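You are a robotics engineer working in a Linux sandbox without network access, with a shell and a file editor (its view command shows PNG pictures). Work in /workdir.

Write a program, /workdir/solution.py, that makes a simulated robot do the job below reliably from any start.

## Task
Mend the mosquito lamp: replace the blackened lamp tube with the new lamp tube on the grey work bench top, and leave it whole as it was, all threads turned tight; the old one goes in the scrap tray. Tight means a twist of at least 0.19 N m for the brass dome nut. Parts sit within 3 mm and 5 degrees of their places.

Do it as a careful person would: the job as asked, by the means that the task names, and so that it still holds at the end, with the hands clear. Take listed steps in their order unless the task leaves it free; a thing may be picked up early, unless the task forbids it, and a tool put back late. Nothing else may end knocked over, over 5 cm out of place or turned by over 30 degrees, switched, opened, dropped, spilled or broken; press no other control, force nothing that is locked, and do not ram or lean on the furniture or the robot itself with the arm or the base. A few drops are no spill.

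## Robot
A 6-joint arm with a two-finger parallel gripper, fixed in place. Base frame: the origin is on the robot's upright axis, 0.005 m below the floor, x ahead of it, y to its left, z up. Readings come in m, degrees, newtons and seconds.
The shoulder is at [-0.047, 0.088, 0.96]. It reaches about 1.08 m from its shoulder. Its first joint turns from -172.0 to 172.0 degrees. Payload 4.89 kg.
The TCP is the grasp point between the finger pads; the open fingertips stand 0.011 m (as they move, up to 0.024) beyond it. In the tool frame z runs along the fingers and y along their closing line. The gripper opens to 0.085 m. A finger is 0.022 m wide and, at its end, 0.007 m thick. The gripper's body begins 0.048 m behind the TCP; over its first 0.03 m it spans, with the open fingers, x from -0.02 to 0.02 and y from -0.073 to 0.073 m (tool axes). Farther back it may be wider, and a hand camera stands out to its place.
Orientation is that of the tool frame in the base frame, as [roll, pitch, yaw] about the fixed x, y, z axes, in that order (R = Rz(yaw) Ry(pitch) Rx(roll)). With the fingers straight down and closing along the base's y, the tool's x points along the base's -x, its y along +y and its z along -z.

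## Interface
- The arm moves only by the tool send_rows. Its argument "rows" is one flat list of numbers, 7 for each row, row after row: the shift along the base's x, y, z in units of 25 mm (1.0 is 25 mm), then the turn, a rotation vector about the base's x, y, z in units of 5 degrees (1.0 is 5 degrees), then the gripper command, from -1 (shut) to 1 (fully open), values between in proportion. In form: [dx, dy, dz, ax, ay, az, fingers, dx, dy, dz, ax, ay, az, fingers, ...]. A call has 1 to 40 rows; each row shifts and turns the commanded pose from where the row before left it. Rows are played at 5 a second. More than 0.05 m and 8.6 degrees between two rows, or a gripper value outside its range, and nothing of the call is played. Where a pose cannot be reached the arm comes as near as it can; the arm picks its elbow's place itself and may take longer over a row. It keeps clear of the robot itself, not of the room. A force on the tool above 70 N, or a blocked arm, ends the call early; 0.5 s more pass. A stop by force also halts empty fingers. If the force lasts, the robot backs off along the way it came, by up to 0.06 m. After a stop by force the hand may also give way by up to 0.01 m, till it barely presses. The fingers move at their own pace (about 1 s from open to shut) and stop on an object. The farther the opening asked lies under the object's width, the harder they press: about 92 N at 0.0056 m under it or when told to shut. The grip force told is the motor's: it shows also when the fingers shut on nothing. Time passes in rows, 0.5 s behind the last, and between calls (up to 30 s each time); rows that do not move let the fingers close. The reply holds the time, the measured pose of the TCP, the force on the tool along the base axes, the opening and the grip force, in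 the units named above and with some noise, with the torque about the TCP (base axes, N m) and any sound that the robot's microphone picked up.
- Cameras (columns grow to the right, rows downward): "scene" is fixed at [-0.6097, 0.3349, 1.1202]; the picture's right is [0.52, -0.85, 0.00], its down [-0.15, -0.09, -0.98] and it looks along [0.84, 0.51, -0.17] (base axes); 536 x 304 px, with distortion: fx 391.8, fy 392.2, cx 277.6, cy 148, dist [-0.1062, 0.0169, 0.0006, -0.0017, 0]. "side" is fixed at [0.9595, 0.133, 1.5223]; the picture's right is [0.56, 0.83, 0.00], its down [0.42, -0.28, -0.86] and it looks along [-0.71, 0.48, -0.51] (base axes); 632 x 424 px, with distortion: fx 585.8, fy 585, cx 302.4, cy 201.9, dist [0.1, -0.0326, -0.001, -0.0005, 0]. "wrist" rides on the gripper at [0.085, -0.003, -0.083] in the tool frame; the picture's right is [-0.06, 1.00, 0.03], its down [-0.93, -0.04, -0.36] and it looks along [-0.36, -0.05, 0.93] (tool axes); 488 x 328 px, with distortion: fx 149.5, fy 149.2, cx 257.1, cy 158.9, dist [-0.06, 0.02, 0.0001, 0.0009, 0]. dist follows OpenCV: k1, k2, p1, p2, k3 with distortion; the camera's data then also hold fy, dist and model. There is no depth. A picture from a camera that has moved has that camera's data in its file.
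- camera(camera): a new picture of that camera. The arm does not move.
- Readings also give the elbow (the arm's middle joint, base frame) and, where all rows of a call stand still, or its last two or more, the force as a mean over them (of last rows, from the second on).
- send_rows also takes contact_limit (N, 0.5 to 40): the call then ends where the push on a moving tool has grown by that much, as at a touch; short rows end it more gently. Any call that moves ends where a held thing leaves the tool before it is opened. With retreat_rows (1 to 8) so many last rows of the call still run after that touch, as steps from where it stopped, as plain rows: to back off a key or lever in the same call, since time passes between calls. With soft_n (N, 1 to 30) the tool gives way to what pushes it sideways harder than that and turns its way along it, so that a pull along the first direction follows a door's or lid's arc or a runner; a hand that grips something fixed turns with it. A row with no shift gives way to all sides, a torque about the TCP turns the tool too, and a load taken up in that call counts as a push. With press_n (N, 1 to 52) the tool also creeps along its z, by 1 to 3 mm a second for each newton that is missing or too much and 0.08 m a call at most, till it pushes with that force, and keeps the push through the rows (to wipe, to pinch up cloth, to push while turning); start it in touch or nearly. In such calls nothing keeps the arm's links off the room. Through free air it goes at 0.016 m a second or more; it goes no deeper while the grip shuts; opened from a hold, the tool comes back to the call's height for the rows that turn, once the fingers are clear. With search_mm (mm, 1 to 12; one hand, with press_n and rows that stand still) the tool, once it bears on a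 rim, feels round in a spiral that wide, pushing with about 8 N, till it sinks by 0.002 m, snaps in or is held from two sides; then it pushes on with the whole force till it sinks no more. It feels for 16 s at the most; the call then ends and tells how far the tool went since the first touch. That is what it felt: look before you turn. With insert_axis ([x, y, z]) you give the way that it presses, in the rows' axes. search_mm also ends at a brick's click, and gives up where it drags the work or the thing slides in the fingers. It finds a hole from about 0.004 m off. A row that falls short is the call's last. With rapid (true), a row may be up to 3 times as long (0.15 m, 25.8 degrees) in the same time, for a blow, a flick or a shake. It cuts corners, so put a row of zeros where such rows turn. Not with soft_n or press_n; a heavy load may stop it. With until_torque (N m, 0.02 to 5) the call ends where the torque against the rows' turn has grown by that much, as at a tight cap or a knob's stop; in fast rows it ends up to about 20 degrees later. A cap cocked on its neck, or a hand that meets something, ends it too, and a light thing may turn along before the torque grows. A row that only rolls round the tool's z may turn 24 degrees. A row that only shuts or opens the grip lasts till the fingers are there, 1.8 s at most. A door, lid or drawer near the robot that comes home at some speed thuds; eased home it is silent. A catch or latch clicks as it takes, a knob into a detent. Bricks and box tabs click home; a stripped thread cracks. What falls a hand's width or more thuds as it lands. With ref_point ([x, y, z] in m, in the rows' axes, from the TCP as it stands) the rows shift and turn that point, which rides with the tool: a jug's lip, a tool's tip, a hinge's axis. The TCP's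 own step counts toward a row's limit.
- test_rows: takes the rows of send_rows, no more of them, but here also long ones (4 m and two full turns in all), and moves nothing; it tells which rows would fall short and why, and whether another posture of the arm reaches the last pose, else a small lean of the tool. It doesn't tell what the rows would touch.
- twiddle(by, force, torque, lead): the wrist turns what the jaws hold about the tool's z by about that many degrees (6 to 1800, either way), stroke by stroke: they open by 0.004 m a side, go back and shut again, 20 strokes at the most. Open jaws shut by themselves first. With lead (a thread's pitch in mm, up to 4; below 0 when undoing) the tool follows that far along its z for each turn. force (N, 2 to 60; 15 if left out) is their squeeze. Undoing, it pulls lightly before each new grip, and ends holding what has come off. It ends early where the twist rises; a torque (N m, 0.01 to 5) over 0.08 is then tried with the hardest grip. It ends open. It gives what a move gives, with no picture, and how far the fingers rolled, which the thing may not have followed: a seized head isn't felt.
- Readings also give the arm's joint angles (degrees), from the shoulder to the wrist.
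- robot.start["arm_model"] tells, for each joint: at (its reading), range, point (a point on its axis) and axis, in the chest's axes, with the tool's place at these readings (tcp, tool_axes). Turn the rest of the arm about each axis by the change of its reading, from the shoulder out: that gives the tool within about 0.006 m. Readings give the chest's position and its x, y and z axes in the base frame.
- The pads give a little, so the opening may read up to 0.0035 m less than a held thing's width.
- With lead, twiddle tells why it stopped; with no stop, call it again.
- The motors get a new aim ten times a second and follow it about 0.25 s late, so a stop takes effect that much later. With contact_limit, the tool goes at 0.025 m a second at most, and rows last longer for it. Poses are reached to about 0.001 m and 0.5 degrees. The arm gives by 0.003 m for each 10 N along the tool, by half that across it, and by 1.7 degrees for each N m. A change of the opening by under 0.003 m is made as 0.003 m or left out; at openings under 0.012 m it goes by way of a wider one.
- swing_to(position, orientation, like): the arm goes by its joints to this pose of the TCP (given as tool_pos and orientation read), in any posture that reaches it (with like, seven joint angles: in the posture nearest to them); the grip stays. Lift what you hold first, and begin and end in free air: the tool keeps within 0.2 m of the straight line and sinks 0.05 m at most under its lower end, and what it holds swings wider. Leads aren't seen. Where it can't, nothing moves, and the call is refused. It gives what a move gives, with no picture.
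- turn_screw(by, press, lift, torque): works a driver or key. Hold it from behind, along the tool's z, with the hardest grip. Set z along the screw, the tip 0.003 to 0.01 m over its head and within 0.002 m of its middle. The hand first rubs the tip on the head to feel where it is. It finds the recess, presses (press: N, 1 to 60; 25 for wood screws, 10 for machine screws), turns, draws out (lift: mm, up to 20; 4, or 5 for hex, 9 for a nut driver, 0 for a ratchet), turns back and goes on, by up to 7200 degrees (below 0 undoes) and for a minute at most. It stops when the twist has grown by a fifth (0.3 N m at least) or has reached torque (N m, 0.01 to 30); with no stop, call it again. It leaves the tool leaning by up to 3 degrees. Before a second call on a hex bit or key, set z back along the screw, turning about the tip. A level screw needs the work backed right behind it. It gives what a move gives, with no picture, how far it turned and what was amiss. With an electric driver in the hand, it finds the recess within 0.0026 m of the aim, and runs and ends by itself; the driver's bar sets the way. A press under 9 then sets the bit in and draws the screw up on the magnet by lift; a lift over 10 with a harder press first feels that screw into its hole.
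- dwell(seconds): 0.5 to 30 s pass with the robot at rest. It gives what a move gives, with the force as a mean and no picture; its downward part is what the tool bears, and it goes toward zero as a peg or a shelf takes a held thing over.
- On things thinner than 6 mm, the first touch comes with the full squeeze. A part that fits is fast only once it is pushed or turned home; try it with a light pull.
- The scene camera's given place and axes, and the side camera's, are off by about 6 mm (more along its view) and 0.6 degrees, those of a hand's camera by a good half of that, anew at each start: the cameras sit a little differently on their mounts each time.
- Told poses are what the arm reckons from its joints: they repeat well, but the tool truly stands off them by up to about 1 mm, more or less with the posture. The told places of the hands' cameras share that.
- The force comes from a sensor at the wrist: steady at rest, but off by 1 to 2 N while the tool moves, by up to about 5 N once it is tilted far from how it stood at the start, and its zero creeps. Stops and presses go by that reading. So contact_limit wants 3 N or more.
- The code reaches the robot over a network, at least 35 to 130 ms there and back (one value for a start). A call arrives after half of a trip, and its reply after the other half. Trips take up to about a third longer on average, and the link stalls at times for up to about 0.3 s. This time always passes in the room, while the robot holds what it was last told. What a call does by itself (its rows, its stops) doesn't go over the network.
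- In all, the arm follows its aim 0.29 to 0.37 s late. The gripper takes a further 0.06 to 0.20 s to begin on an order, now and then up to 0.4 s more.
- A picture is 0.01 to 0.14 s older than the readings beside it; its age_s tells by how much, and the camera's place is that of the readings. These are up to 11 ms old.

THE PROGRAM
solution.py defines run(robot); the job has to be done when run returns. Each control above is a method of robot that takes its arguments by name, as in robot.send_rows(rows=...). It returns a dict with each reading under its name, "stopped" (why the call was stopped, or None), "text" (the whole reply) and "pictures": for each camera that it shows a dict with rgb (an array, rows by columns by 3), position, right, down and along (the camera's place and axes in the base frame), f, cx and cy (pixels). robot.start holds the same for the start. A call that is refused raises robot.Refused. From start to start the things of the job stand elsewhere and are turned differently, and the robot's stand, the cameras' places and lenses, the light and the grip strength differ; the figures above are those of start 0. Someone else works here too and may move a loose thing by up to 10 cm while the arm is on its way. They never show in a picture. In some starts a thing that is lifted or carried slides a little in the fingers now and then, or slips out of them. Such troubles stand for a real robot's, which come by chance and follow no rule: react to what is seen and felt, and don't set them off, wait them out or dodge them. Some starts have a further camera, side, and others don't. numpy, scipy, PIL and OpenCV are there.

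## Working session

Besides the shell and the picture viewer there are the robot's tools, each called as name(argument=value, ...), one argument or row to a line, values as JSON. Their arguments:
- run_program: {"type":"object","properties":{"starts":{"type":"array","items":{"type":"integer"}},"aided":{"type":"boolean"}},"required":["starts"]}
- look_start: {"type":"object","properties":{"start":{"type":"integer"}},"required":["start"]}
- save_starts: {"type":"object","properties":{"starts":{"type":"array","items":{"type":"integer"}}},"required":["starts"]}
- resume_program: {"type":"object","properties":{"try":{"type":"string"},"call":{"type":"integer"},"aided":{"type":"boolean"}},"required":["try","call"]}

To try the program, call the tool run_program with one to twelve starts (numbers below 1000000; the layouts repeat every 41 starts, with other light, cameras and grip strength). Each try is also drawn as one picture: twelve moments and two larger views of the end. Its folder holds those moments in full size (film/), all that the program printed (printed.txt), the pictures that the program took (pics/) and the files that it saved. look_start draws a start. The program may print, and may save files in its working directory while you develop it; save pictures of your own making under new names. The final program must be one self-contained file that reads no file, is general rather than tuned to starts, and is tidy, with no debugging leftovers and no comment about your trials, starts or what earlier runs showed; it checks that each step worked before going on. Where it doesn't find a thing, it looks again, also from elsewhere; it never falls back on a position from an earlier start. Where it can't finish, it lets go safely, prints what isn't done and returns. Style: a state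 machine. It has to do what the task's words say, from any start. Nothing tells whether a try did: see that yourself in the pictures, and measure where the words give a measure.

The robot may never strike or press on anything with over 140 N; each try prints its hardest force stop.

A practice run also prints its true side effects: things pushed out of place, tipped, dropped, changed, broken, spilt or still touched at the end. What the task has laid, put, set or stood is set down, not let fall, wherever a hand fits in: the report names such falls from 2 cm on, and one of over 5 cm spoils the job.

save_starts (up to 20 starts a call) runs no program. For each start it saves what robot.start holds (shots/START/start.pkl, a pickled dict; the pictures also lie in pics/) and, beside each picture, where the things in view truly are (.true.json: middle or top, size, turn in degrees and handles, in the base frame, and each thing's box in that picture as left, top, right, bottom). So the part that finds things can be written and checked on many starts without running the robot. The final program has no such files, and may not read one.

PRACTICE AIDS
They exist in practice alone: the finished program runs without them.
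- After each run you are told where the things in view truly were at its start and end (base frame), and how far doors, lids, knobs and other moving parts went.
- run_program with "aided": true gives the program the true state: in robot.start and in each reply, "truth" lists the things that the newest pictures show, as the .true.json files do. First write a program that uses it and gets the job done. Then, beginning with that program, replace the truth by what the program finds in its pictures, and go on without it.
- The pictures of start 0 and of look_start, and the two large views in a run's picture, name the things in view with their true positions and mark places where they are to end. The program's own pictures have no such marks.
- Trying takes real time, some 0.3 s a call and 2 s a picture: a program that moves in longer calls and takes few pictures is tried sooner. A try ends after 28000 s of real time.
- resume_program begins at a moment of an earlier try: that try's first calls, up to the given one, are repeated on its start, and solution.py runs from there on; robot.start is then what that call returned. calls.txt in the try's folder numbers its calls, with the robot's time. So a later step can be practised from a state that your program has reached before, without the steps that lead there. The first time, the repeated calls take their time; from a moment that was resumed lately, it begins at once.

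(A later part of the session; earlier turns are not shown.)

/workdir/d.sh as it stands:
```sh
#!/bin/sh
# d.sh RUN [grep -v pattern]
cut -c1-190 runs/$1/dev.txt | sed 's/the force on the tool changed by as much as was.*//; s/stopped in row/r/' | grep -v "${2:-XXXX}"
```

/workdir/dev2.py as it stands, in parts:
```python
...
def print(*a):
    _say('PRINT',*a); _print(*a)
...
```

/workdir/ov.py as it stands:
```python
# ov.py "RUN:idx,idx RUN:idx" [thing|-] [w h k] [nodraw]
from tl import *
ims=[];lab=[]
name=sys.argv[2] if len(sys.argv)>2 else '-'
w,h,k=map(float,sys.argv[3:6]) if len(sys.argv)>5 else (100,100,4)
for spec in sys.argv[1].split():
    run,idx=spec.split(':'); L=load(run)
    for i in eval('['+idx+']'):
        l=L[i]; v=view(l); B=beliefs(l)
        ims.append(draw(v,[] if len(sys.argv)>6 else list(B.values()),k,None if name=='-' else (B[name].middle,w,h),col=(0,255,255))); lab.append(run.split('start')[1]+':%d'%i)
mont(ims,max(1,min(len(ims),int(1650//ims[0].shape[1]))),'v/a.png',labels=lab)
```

```bash
cd /workdir && ./d.sh 015_start16 | sed -n '/STATE scrap_old/,/STATE fit_nut/p' | cut -c1-190 | head -100
```

```text
 351.0 #159 STATE scrap_old_tube
 359.3 #163   recognise scrap tray pic 31 2 0.67/0.84@0 0.52/0.88@21 0.47/0.83@19 0.33/0.45@17 ERR[4.9 -0.6 0.9] yaw 0.0 tilt 0.0/0
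 366.0 #166   confirm lamp base pic 32 0.62 0.62/0.17@0 0.41/0.19@29 d [0.3 -0.2] 0.2 ERR[0.0 0.5 0.9] yaw 0.1 tilt 0.0/0
 376.0 #170   close blackened tube gap-w -0.1 29.2 [-0.2  -0.11  0.44] j6 -56
 387.7 #174   study blackened tube pic 33 0.63 0.63 0.51 0.48 0.46 0.43 0.41 ERR[0.2 0.5 1.2] yaw -10.4 tilt 24.9/25 SLID [0.0 0.0 0.0] [0.0 0.0 -8.2] -> ERR[0.2 0.5 1.2] yaw -1.4 tilt 24.9/
 387.7 #174   confirm scrap tray pic 33 0.59 0.77/0.91@0 0.63/0.85@10 FAILED ERR[4.9 -0.6 0.9] yaw 0.0 tilt 0.0/0
 387.7 #174 PRINT scrap_old_tube: the scrap tray is not where it was
 387.7 #174 STATE recover
 393.0 #177   study blackened tube pic 34 0.64 0.64 0.54 0.37 0.36 0.38 0.36 ERR[-0.2 0.5 1.0] yaw -0.9 tilt 0.2/0 
 401.2 #179       stop r 22: 
 406.2 #179     touch True bottom 0.1
 410.5 #182   confirm blackened tube pic 35 0.49 0.49/0.14@0 0.36/0.13@10 d [0.3 0.2] 0.4 ERR[0.4 0.0 1.3] yaw -1.7 tilt 0.0/0
 418.2 #186   recognise lamp base pic 37 2 0.68/0.39@0 0.41/0.37@30 0.34/0.37@33 0.25/0.34@32 ERR[0.0 1.0 0.9] yaw -0.0 tilt 0.0/0
 418.2 #186 STATE scrap_old_tube
 426.5 #190   recognise scrap tray pic 39 2 0.67/0.83@0 0.51/0.87@20 0.47/0.85@18 0.34/0.45@17 ERR[5.0 -1.0 0.9] yaw 0.0 tilt 0.0/0
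 433.8 #193   confirm blackened tube pic 40 0.61 0.62/0.39@0 d [-0.2 0.3] 0.2 ERR[0.2 0.3 1.3] yaw -1.6 tilt 0.0/0
 443.0 #197   close blackened tube gap-w -0.1 31.7 [ 0.05 -0.32  0.61] j6 1
 453.0 #201   study blackened tube pic 41 0.61 0.61 0.60 0.46 0.45 0.40 0.40 ERR[0.4 0.9 0.7] yaw -9.2 tilt 25.4/25 SLID [0.0 -0.0 0.0] [-0.0 -0.0 -5.4] -> ERR[0.4 0.9 0.7] yaw -3.2 tilt 25.
 453.0 #201   confirm scrap tray pic 41 0.58 0.76/0.85@0 0.64/0.82@11 FAILED ERR[5.0 -1.0 0.9] yaw 0.0 tilt 0.0/0
 453.0 #201 PRINT scrap_old_tube: the scrap tray is not where it was
 453.0 #201 STATE recover
 458.3 #204   study blackened tube pic 42 0.62 0.62 0.54 0.53 0.35 0.38 0.39 ERR[-0.2 0.0 1.2] yaw -2.8 tilt 0.1/0 
 466.3 #206       stop r 23: 
 471.6 #206     touch True bottom -0.1
 476.1 #209   confirm blackened tube pic 43 0.49 0.50/0.14@0 0.35/0.08@8 d [0.6 0.2] 0.2 ERR[1.0 0.1 1.3] yaw -1.7 tilt 0.0/0
 483.8 #213   recognise lamp base pic 45 2 0.70/0.42@0 0.38/0.40@33 0.34/0.38@32 0.25/0.32@33 ERR[-0.0 1.1 0.9] yaw -0.0 tilt 0.0/0
 483.8 #213 STATE scrap_old_tube
 492.2 #217   recognise scrap tray pic 47 2 0.70/0.83@0 0.64/0.83@8 0.59/0.85@15 0.46/0.76@18 ERR[-2.7 -0.8 0.9] yaw 0.4 tilt 0.0/0
 499.5 #220   confirm blackened tube pic 48 0.63 0.63/0.38@0 d [-0.4 0.0] 0.1 ERR[0.6 0.2 1.3] yaw -1.6 tilt 0.0/0
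 511.4 #226   close blackened tube gap-w -0.1 27.8 [-0.09 -0.63  0.43] j6 1
 521.5 #230   study blackened tube pic 49 0.65 0.66 0.50 0.48 0.45 0.44 0.43 ERR[0.0 0.6 1.1] yaw -1.6 tilt 25.3/25 
 521.5 #230   confirm scrap tray pic 49 0.73 0.74/0.92@0 0.55/0.90@21 d [-0.6 1.2] -0.8 ERR[-3.2 0.4 0.9] yaw -0.3 tilt 0.0/0
 529.8 #232       stop r 18: 
 534.1 #232     touch True bottom 7.5
 546.0 #236 STATE fit_new_tube
 555.6 #240   recognise new tube pic 51 2 0.52/0.68@0 0.39/0.63@1 0.37/0.47@6 0.17/0.02@298 ERR[-0.8 0.7 1.3] yaw 1.7 tilt 0.0/0
 563.7 #243   confirm new tube pic 52 0.60 0.60/0.85@0 d [0.1 0.0] 0.1 ERR[-0.7 0.8 1.3] yaw 1.9 tilt 0.0/0
 574.6 #248   close new tube gap-w -0.1 29.1 [-0.06 -0.96  0.5 ] j6 -115
 585.4 #252   study new tube pic 53 0.63 0.63 0.55 0.46 0.45 0.43 0.44 ERR[-0.4 -0.0 0.3] yaw 2.0 tilt 0.3/0 
 585.4 #252   confirm lamp base pic 53 0.69 0.69/0.34@0 0.51/0.36@35 d [1.3 -1.1] 0.2 ERR[1.3 -0.0 0.9] yaw 0.2 tilt 0.0/0
 592.9 #254   study new tube pic 54 0.59 0.59 0.45 0.44 0.37 0.40 0.37 ERR[0.0 0.4 0.6] yaw 1.5 tilt 0.3/0 
 598.1 #259       stop r 7: 
 600.1 #259     touch True bottom 33.1 seat [0.6 -0.6 12.9]
 603.3 #263       stop r 21: 
 608.0 #263     touch True bottom 19.3 seat [-0.4 0.0 -0.9]
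 612.2 #266   confirm new tube pic 55 0.54 0.54/0.74@0 0.42/0.58@8 d [0.4 -0.3] -0.3 ERR[-0.5 0.3 1.5] yaw 0.7 tilt 0.0/0
 612.2 #266 STATE fit_cage
 620.3 #270   recognise cage pic 57 2 0.60/0.78@0 0.43/0.57@11 0.39/0.54@14 0.38/0.52@13 ERR[0.1 0.4 0.8] yaw 0.8 tilt 0.0/0
 628.2 #273   confirm cage pic 58 0.61 0.61/0.77@0 0.41/0.42@15 d [-0.2 0.3] -0.6 ERR[-0.1 0.7 0.8] yaw 0.1 tilt 0.0/0
 640.0 #278   close cage gap-w 0.1 36.1 [-0.57 -0.74  0.53] j6 -9
 651.2 #283   study cage pic 59 0.74 0.74 0.74 0.72 0.53 0.53 0.51 0.74 0.55 ERR[-0.3 0.9 6.2] yaw 0.0 tilt 0.4/0 SLID [-0.8 -0.3 7.4] [0.3 -0.3 0.0] -> ERR[-0.6 1.3 -1.3] yaw 0.0 tilt 0.2/0
 651.2 #283   confirm lamp base pic 59 0.67 0.67/0.28@0 0.44/0.30@34 d [0.8 -1.3] 0.8 ERR[0.7 -0.3 0.9] yaw 0.8 tilt 0.0/0
 658.4 #285   study cage pic 60 0.69 0.69 0.53 0.51 0.50 0.45 0.42 ERR[-1.6 1.1 -0.8] yaw -0.1 tilt 0.2/0 
 661.5 #288       stop r 7: 
 663.5 #288     touch True bottom 31.9 seat [0.1 -0.2 12.2]
 669.0 #294       stop r 8: 
 671.1 #294     touch True bottom 31.9 seat [0.3 0.3 12.3]
 676.6 #300       stop r 7: 
 678.5 #300     touch True bottom 32.5 seat [-0.8 -0.2 12.8]
 679.4 #302   study cage pic 61 0.67 0.67 0.56 0.51 0.51 0.48 0.45 ERR[-1.1 1.9 -1.7] yaw -0.6 tilt 0.5/1 
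 680.9 #304       stop r 8: 
 683.1 #304     touch True bottom 32.2 seat [-0.5 0.5 12.5]
 688.6 #310       stop r 7: 
 690.6 #310     touch True bottom 32.0 seat [-0.5 -1.0 12.3]
 693.8 #314       stop r 7: 
 695.7 #314     touch True bottom 32.4 seat [-0.5 0.4 12.7]
 696.7 #316   study cage pic 62 0.67 0.67 0.56 0.52 0.52 0.50 0.45 ERR[-1.4 1.3 -0.9] yaw -0.4 tilt 0.5/1 
 699.3 #319       stop r 9: 
 701.6 #319     touch True bottom 31.6 seat [0.7 -0.8 11.9]
 704.8 #323       stop r 8: 
 706.9 #323     touch True bottom 32.1 seat [-0.1 1.4 12.5]
 712.4 #329       stop r 8: 
 714.6 #329     touch True bottom 31.5 seat [1.3 -0.2 11.9]
 715.5 #331   study cage pic 63 0.66 0.67 0.54 0.52 0.52 0.51 0.44 ERR[-1.1 1.3 -1.6] yaw 0.2 tilt 0.3/0 
 720.4 #336       stop r 21: 
 725.1 #336     touch True bottom 18.6 seat [1.7 -0.3 -1.1]
 729.2 #339   confirm cage pic 64 0.53 0.53/0.86@0 0.36/0.64@17 d [-0.2 0.3] -1.0 ERR[-0.2 0.4 0.4] yaw -0.0 tilt 0.0/0
 729.2 #339 STATE fit_roof
 736.9 #343   recognise roof pic 66 2 0.65/0.87@0 0.37/0.70@22 0.31/0.31@211 0.30/0.60@29 ERR[-0.7 0.8 0.5] yaw -0.3 tilt 0.0/0
 748.6 #346   confirm roof pic 67 0.17 0.35/0.95@0 0.29/0.72@28 FAILED ERR[26.3 -44.2 0.5] yaw -2.3 tilt 0.0/0
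 748.6 #346 PRINT fit_roof: the roof is not where it was
 748.6 #346 STATE recover
 762.4 #353   recognise lamp base pic 69 2 0.61/0.41@0 0.39/0.54@33 0.37/0.44@32 0.29/0.35@33 ERR[0.1 1.0 0.9] yaw -0.2 tilt 0.0/0
 762.4 #353 STATE fit_roof
 770.8 #357   recognise roof pic 71 2 0.66/0.96@0 0.33/0.75@24 0.31/0.33@237 0.29/0.71@29 ERR[-1.3 -0.4 0.5] yaw 0.1 tilt 0.0/0
 777.7 #361   recognise roof pic 73 2 0.66/0.88@0 0.37/0.71@22 0.32/0.88@157 0.31/0.64@25 ERR[-1.4 -0.4 0.5] yaw 0.2 tilt 0.0/0
 789.4 #364   confirm roof pic 74 0.56 0.56/0.97@0 0.38/0.70@24 d [0.8 0.3] 0.2 ERR[-0.5 -0.0 0.5] yaw 0.3 tilt 0.0/0
 797.4 #368   close roof gap-w 0.2 29.3 [-0.22 -0.36 -0.02] j6 -48
 808.7 #373   study roof pic 75 0.74 0.74 0.74 0.27 0.21 0.22 0.29 ERR[-0.6 0.8 0.9] yaw -0.2 tilt 0.1/0 
 808.7 #373   confirm lamp base pic 75 0.66 0.66/0.45@0 0.52/0.44@32 d [0.2 0.2] -0.1 ERR[0.3 1.1 0.9] yaw -0.3 tilt 0.0/0
 811.3 #375   study roof pic 76 0.73 0.72 0.72 0.19 0.30 0.30 0.32 ERR[-0.6 1.0 0.5] yaw -0.2 tilt 0.1/0 
 816.5 #380       stop r 37: 
 824.6 #380     touch True bottom 124.0 seat [0.4 -0.2 -0.4]
 828.2 #383   confirm roof pic 77 0.73 0.73/0.99@0 0.41/0.73@25 d [-0.2 -0.1] -0.4 ERR[-1.1 -0.1 1.0] yaw -0.6 tilt 0.0/0
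 828.2 #383 STATE fit_nut
```

```bash
cd /workdir && cat d.sh; sed -n '/STATE fit_roof/,/STATE recover/p' runs/015_start13/dev.txt | grep -E 'stop|touch' | head -34 | cut -c1-200; sed -n 296,304p runs/015_start13/calls.txt | cut -c1-400
```

```text
#!/bin/sh
# d.sh RUN [grep -v pattern]
cut -c1-190 runs/$1/dev.txt | sed 's/the force on the tool changed by as much as was.*//; s/stopped in row/r/' | grep -v "${2:-XXXX}"
 674.5 #299       stop stopped in row 31: the force on the tool changed by as much as was ask [1.3, 0.0, 1.0] z 0.1667 
 681.3 #299     touch True bottom 131.9 seat [-0.6 0.1 5.2]
 684.4 #302       stop stopped in row 19: the force on the tool changed by as much as was ask [1.5, 0.5, 0.8] z 0.1787 
 688.8 #302     touch True bottom 143.9 seat [0.5 -0.2 17.2]
 692.6 #306       stop stopped in row 23: the force on the tool changed by as much as was ask [1.3, 0.3, 1.1] z 0.1746 
 697.9 #306     touch True bottom 139.8 seat [0.3 1.0 13.1]
 702.2 #311       stop stopped in row 7: the force on the tool changed by as much as was aske [0.8, 0.0, 0.6] z 0.1911 
 704.3 #311     touch True bottom 156.3 seat [-0.2 -0.6 29.6]
 709.7 #317       stop stopped in row 12: the force on the tool changed by as much as was ask [0.0, 0.7, 0.9] z 0.1860 
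 712.7 #317     touch True bottom 151.2 seat [-1.3 0.2 24.5]
 718.3 #323       stop stopped in row 7: the force on the tool changed by as much as was aske [1.1, 0.3, 0.1] z 0.1911 
 720.6 #323     touch True bottom 156.3 seat [0.6 -0.3 29.6]
 726.3 #330       stop stopped in row 30: the force on the tool changed by as much as was ask [1.3, 0.2, 1.0] z 0.1667 
 733.0 #330     touch True bottom 131.9 seat [-0.8 0.9 5.2]
 739.4 #336       stop stopped in row 7: the force on the tool changed by as much as was aske [1.1, 0.4, 0.6] z 0.1917 
 741.4 #336     touch True bottom 156.9 seat [1.7 -0.8 30.2]
 746.8 #342       stop stopped in row 6: the force on the tool changed by as much as was aske [1.4, -0.2, 1.0] z 0.1917 
 748.7 #342     touch True bottom 156.9 seat [-0.1 -1.5 30.2]
 751.1 #346       stop stopped in row 7: the force on the tool changed by as much as was aske [1.3, 0.4, 0.5] z 0.1906 
 753.2 #346     touch True bottom 155.8 seat [0.6 0.4 29.1]
 755.2 #349       stop stopped in row 8: the force on the tool changed by as much as was aske [2.0, 0.3, 0.0] z 0.1909 
 757.5 #349     touch True bottom 156.1 seat [-1.1 -0.6 29.4]
 759.5 #352       stop stopped in row 6: the force on the tool changed by as much as was aske [1.5, 0.3, 1.0] z 0.1916 
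 761.4 #352     touch True bottom 156.8 seat [1.5 0.1 30.1]
 767.2 #359       stop stopped in row 20: the force on the tool changed by as much as was ask [0.8, 0.6, 1.3] z 0.1787 
 771.8 #359     touch True bottom 143.9 seat [-0.4 1.2 17.2]
 774.4 #362       stop stopped in row 8: the force on the tool changed by as much as was aske [1.1, 0.2, 0.3] z 0.1910 
 776.6 #362     touch True bottom 156.2 seat [0.5 -0.9 29.5]
 782.0 #368       stop stopped in row 19: the force on the tool changed by as much as was ask [1.1, 0.8, 0.7] z 0.1789 
 786.6 #368     touch True bottom 144.1 seat [0.8 0.4 17.4]
 789.6 #372       stop stopped in row 7: the force on the tool changed by as much as was aske [1.1, 0.2, 0.8] z 0.1914 
 791.6 #372     touch True bottom 156.6 seat [-1.5 -1.5 29.9]
 873.3 #409       stop stopped in row 37: the force on the tool changed by as much as was ask [0.8, 0.0, 0.8] z 0.1606 
 881.4 #409     touch True bottom 126.0 seat [0.1 0.2 -0.7]
296 672.6 s send_rows
297 672.7 s camera
298 674.5 s send_rows
299 681.3 s send_rows
300 683.2 s send_rows
301 684.4 s send_rows
302 688.8 s send_rows
303 690.3 s send_rows
304 691.5 s send_rows
```

```bash
cd /workdir && python ov.py "015_start16:30,31,33 015_start16:46,47,49" "scrap tray" 130 110 4; grep -h "scrap tray" runs/01[345]_*/dev.txt | grep -o "\(recognise\|confirm\).*" | sed 's/pic.*ERR/ERR/' | awk '{print $1,$4,$5,$8}' | paste - - - | head -40
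```

```text
recognise ERR[2.1 -1.3 -0.1	recognise ERR[2.0 -1.5 0.2	confirm ERR[1.4 -0.7 0.4
recognise ERR[1.2 -0.9 -1.0	recognise ERR[0.3 -2.1 -0.1	confirm ERR[2.1 -1.6 0.6
recognise ERR[-0.2 -1.6 -0.1	recognise ERR[1.3 -1.5 -0.3	confirm ERR[-0.3 -0.9 -0.1
recognise ERR[-0.5 -1.4 0.7	recognise ERR[-1.1 -1.5 0.5	confirm ERR[0.7 -1.3 0.9
recognise ERR[0.9 -2.0 0.3	recognise ERR[0.9 -1.7 0.3	confirm ERR[-0.4 -0.6 0.0
recognise ERR[0.1 -0.3 0.3	recognise ERR[-0.5 -1.6 0.4	confirm ERR[-0.5 -0.2 0.3
recognise ERR[1.1 -1.1 0.6	recognise ERR[1.3 -1.0 0.4	confirm ERR[-0.6 -0.6 0.3
recognise ERR[1.2 0.4 0.3	recognise ERR[1.2 0.6 0.1	confirm ERR[2.7 -0.3 0.3
recognise ERR[0.9 -0.8 0.4	recognise ERR[-0.5 -0.5 0.2	confirm ERR[-0.9 -0.1 -0.1
recognise ERR[1.9 -1.9 0.3	recognise ERR[1.8 -2.2 0.5	confirm ERR[1.2 -0.8 0.4
recognise ERR[-1.0 -2.3 0.3	recognise ERR[-0.1 -1.5 -0.2	recognise ERR[1.4 -1.4 -0.4
confirm ERR[0.3 -1.0 -0.1	recognise ERR[1.3 -0.4 0.5	recognise ERR[1.1 0.1 -0.0
recognise ERR[1.3 0.2 -0.1	confirm ERR[0.8 0.9 0.2	recognise ERR[5.0 -0.9 -0.0
recognise ERR[2.1 1.2 0.4	recognise ERR[0.1 -0.3 0.1	recognise ERR[-0.3 -2.1 0.2
recognise ERR[2.0 -1.9 0.3	recognise ERR[-0.6 -2.2 0.4	recognise ERR[-0.7 -2.2 0.4
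confirm ERR[-0.0 -1.4 -0.1	recognise ERR[1.0 -1.6 -0.1	recognise ERR[1.1 -1.4 -0.0
confirm ERR[0.8 -0.1 -0.3	recognise ERR[-0.7 -1.2 0.6	recognise ERR[-1.2 -1.3 0.4
confirm ERR[0.3 -1.5 1.7	recognise ERR[1.8 -0.5 0.4	recognise ERR[1.7 -0.6 0.6
confirm ERR[2.6 -4.5 1.2	recognise ERR[5.1 -0.7 -0.1	recognise ERR[4.9 -0.6 0.0
confirm ERR[4.9 -0.6 0.0	recognise ERR[5.0 -1.0 0.0	confirm ERR[5.0 -1.0 0.0
recognise ERR[-2.7 -0.8 0.4	confirm ERR[-3.2 0.4 -0.3	recognise ERR[-2.8 -1.9 0.7
recognise ERR[0.6 1.9 0.4	recognise ERR[2.1 0.9 0.4	confirm ERR[0.9 2.7 0.0
recognise ERR[-0.4 -1.9 0.3	recognise ERR[-0.4 -1.9 0.3	confirm ERR[-0.3 -0.8 -0.3
recognise ERR[1.7 -0.7 -0.0	recognise ERR[1.3 -1.1 -0.1	confirm ERR[1.5 -0.4 -0.8
recognise ERR[1.9 -2.2 0.4	recognise ERR[1.7 -2.1 0.5	confirm ERR[1.5 -1.1 0.3
```

View /workdir/v/a.png

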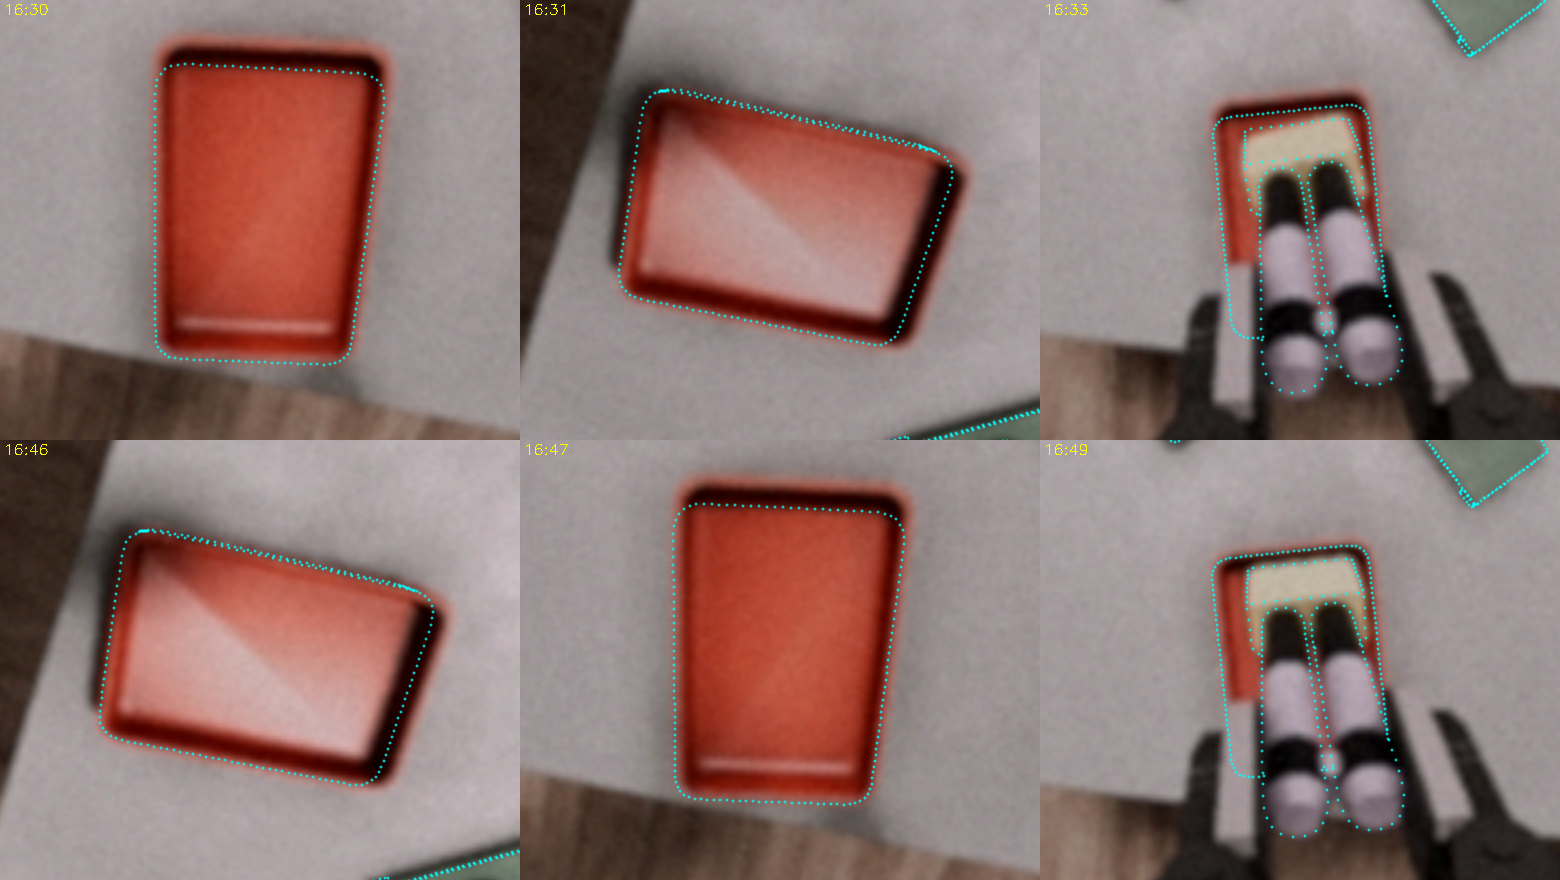

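```bash
cd /workdir && grep -h "wrench tighten" runs/01[45]_*/dev.txt | cut -c20-260; python - <<'E'
import re,glob,numpy as np
from collections import defaultdict
D=defaultdict(list)
for f in glob.glob('runs/01[345]_*/dev.txt'):
    last={}
    for l in open(f):
        m=re.search(r'(recognise|confirm) (new tube|cage|roof|dome nut).*ERR\[(\S+) (\S+) \S+\] yaw (\S+)',l)
        if m and 'FAILED' not in l:
            e=np.array([float(x) for x in m.groups()[2:]])
            if m[1]=='recognise': last={m[2]:e}
            elif m[2] in last: D[m[2]].append((last.pop(m[2]),e))
for k,v in D.items():
    v=np.array(v); r=lambda x:np.sqrt((x**2).mean(0)).round(2)
    print(k,len(v),'rec',r(v[:,0]),'conf',r(v[:,1]),'avg',r(v.mean(1)),'mean',v.mean((0,1)).round(2))
E
```

```text
h tighten 0.305 rise 0.0 axis 0.1 0.11/12/0.2 0.18/17/0.1 0.18/19/0.1 0.21/20/0.0 0.28/21/-0.1 0.29/19/-0.2 0.15/21/-0.3 0.29/19/-0.5 0.33/19/-0.7 0.32/21/-0.8 0.34/19/-0.9 0.38/19/-1.0 [-0.7  -2.77 19.27] 37.4 ERR[0.6 0.1 -0.3] yaw 0.4 tilt
h tighten 0.41500000000000004 rise 0.0 axis 0.0 -0.09/8/0.1 0.20/14/-0.8 0.02/16/-1.6 0.13/17/-1.9 0.11/19/-2.3 0.36/18/-2.5 0.33/18/-2.7 0.22/21/-2.7 0.38/17/-2.9 0.51/20/-3.1 0.43/21/-3.2 [ 0.18 -1.53 20.03] 56.6 ERR[-0.0 0.2 -0.1] yaw -0.
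h tighten 0.33499999999999996 rise 0.1 axis 0.1 -0.02/11/0.3 0.15/13/-0.3 0.17/18/-0.7 0.24/16/-0.7 0.04/20/-0.9 0.36/21/-1.0 [-3.5  -3.04 19.37] 82.9 ERR[-0.1 -0.1 -0.3] yaw 0.1 tilt 0.0/0
h tighten 0.5 rise 0.1 axis 0.1 -0.09/11/-0.5 0.01/14/-0.8 0.01/16/-0.9 0.27/20/-1.2 0.19/20/-1.3 0.06/18/-1.3 0.12/22/-1.4 0.20/20/-1.5 0.13/20/-1.6 0.42/20/-1.6 0.43/19/-1.7 0.47/21/-1.5 [-0.7  -1.19 21.22] 47.3 ERR[-0.9 0.9 -0.2] yaw -0.3
h tighten 0.31 rise 0.4 axis 0.1 0.16/14/-0.2 0.28/18/-0.3 0.30/17/-0.3 0.36/20/-0.4 [-1.59 -3.59 19.83] 77.1 ERR[0.4 -0.1 -0.9] yaw -0.3 tilt 0.0/0
h tighten 0.32499999999999996 rise 0.0 axis 0.2 0.16/11/0.4 0.18/17/0.3 0.25/19/0.3 0.25/18/0.2 0.30/20/0.1 0.35/19/0.1 0.39/20/-0.1 [-1.25 -3.18 19.94] 30.5 ERR[-0.3 0.3 0.3] yaw -0.4 tilt 0.0/0
h tighten 0.3 rise 0.6 axis 0.2 0.32/13/-0.0 0.37/16/-0.1 [-0.31 -4.42 16.46] 72.9 ERR[-0.2 0.6 0.9] yaw -0.2 tilt 0.0/0
h tighten 0.32499999999999996 rise 0.0 axis 0.1 0.19/13/-0.8 0.22/17/-0.9 0.22/19/-1.0 0.22/19/-1.1 0.35/19/-1.0 [-2.49 -3.37 19.22] 44.4 ERR[0.3 -0.1 -0.3] yaw -0.3 tilt 0.0/0
h tighten 0.27 rise 0.4 axis 0.1 0.11/10/-0.5 0.14/16/-0.6 0.15/17/-0.7 0.14/18/-0.9 0.13/18/-1.1 0.17/18/-1.3 0.17/19/-1.4 0.19/20/-1.6 0.21/18/-1.7 0.21/20/-2.0 0.23/20/-2.1 0.27/18/-2.3 0.30/20/-2.4 0.32/20/-2.5 [ 1.67 -1.58 19.5 ] 46.1 E
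h tighten 0.305 rise 0.0 axis 0.1 0.17/11/0.1 0.16/15/0.0 0.16/19/-0.1 0.28/18/-0.2 0.27/18/-0.3 0.31/20/-0.4 [-1.73 -4.29 20.08] 45.7 ERR[0.6 0.2 0.0] yaw -0.1 tilt 0.0/0
h tighten 0.275 rise 0.7 axis 0.2 0.14/13/0.0 0.17/17/-0.2 0.20/17/-0.9 0.21/17/-1.7 0.21/18/-3.7 0.18/17/-4.1 0.28/16/-4.1 0.30/16/-4.1 0.29/16/-4.6 0.31/15/-4.7 0.30/14/-5.0 0.23/13/-5.3 0.28/12/-5.6 0.28/13/-5.9 [ 1.94 -0.34 12.52] 42.7 E
new tube 39 rec [0.59 0.57 1.43] conf [0.59 0.55 1.11] avg [0.57 0.55 1.21] mean [-0.3   0.02  0.24]
cage 20 rec [0.54 0.62 0.33] conf [0.61 0.67 0.29] avg [0.57 0.63 0.27] mean [0.02 0.27 0.15]
roof 19 rec [0.92 0.62 0.3 ] conf [0.56 0.65 0.57] avg [0.69 0.62 0.36] mean [-0.42  0.1  -0.02]
dome nut 19 rec [1.05 0.69 0.  ] conf [11.39  9.95  0.  ] avg [5.74 4.91 0.  ] mean [ 1.31 -1.25  0.  ]
```

```bash
cd /workdir && ls runs/013_start9 runs/013_start9/film; cat runs/013_start9/printed.txt | head; ./d.sh 013_start9 | sed -n '/STATE remove_roof/,$p' | head -24
```

```text
runs/013_start9:
calls.txt
dev.txt
film
film.png
log.pkl
pics
printed.txt
solution.py

runs/013_start9/film:
00_0s.png
01_54s.png
02_84s.png
03_124s.png
04_157s.png
05_225s.png
06_289s.png
07_410s.png
08_506s.png
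09_699s.png
10_822s.png
11_875s.png
fit_cage: the cage slipped out
fit_cage: the cage is not to be found
fit_cage: the cage is not to be found
fit_cage: the cage is not to be found
fit_cage: the cage is not to be found
fit_cage: the cage is not to be found
Not done: blackened tube in the scrap tray; new tube fitted; lamp built up and nut tight
 284.1 #132 STATE remove_roof
 289.3 #135   confirm lamp base pic 21 0.82/0.95@0 d [0.1 0.0] 0.1 ERR[0.9 -0.5 -1.0] yaw -0.3 tilt 0.0/0
 296.9 #138   close roof gap-w -0.1 20.3 [-0.02  0.24 -0.19] j6 -0
 306.0 #142   study roof pic 22 0.82 0.83 0.82 0.77 ERR[-0.1 -0.4 -1.0] yaw 0.2 tilt 0.1/0 
 314.3 #144       stop r 22: 
 319.3 #144     touch True bottom 0.1
 324.7 #147   confirm roof pic 23 0.77/0.99@0 d [0.2 -1.1] 0.0 ERR[0.3 -1.4 -1.4] yaw 0.2 tilt 0.0/0
 324.7 #147 STATE remove_cage
 332.5 #150   confirm lamp base pic 24 0.69/0.58@0 d [-0.1 -0.2] -0.4 ERR[0.8 -0.7 -1.0] yaw -0.8 tilt 0.0/0
 340.9 #153   close cage gap-w 0.0 16.3 [0.49 0.42 0.19] j6 -90
 351.7 #157   study cage pic 25 0.50 0.86 0.86 0.51 ERR[0.7 -0.4 10.3] yaw 0.1 tilt 0.3/1 SLID [-1.0 -0.5 12.9] [0.4 -0.4 0.1] -> ERR[1.3 0.0 -2.6] yaw -0.0 tilt 0.8/1
 359.3 #159       stop r 26: 
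 365.2 #159     touch True bottom -1.8
 369.6 #162   confirm cage pic 26 0.64/0.89@0 d [0.2 -0.5] 0.3 ERR[0.5 -0.4 -1.1] yaw 0.3 tilt 0.0/0
 369.6 #162 STATE tell_tubes_apart
 375.9 #166   confirm lamp base pic 28 0.74/0.51@0 d [0.2 -0.2] 0.1 ERR[1.0 -0.7 -1.0] yaw -0.3 tilt 0.0/0
 375.9 #166     soot 0.21
 375.9 #166     soot 0.06
 375.9 #166     soot 0.60
 375.9 #166     soot 1.69
 375.9 #166 STATE scrap_old_tube
 383.4 #170   recognise scrap tray pic 30 2 0.88/0.79@0 0.58/0.68@19 0.58/0.84@16 0.50/0.42@14 ERR[1.8 -2.2 -0.5] yaw 0.5 tilt 0.0/0
 392.5 #173   confirm lamp base pic 31 0.79/0.22@0 d [0.0 -0.3] 0.0 ERR[0.8 -0.7 -1.0] yaw -0.4 tilt 0.0/0
 405.0 #179   close blackened tube gap-w -0.1 20.9 [0.57 0.22 0.15] j6 88
```

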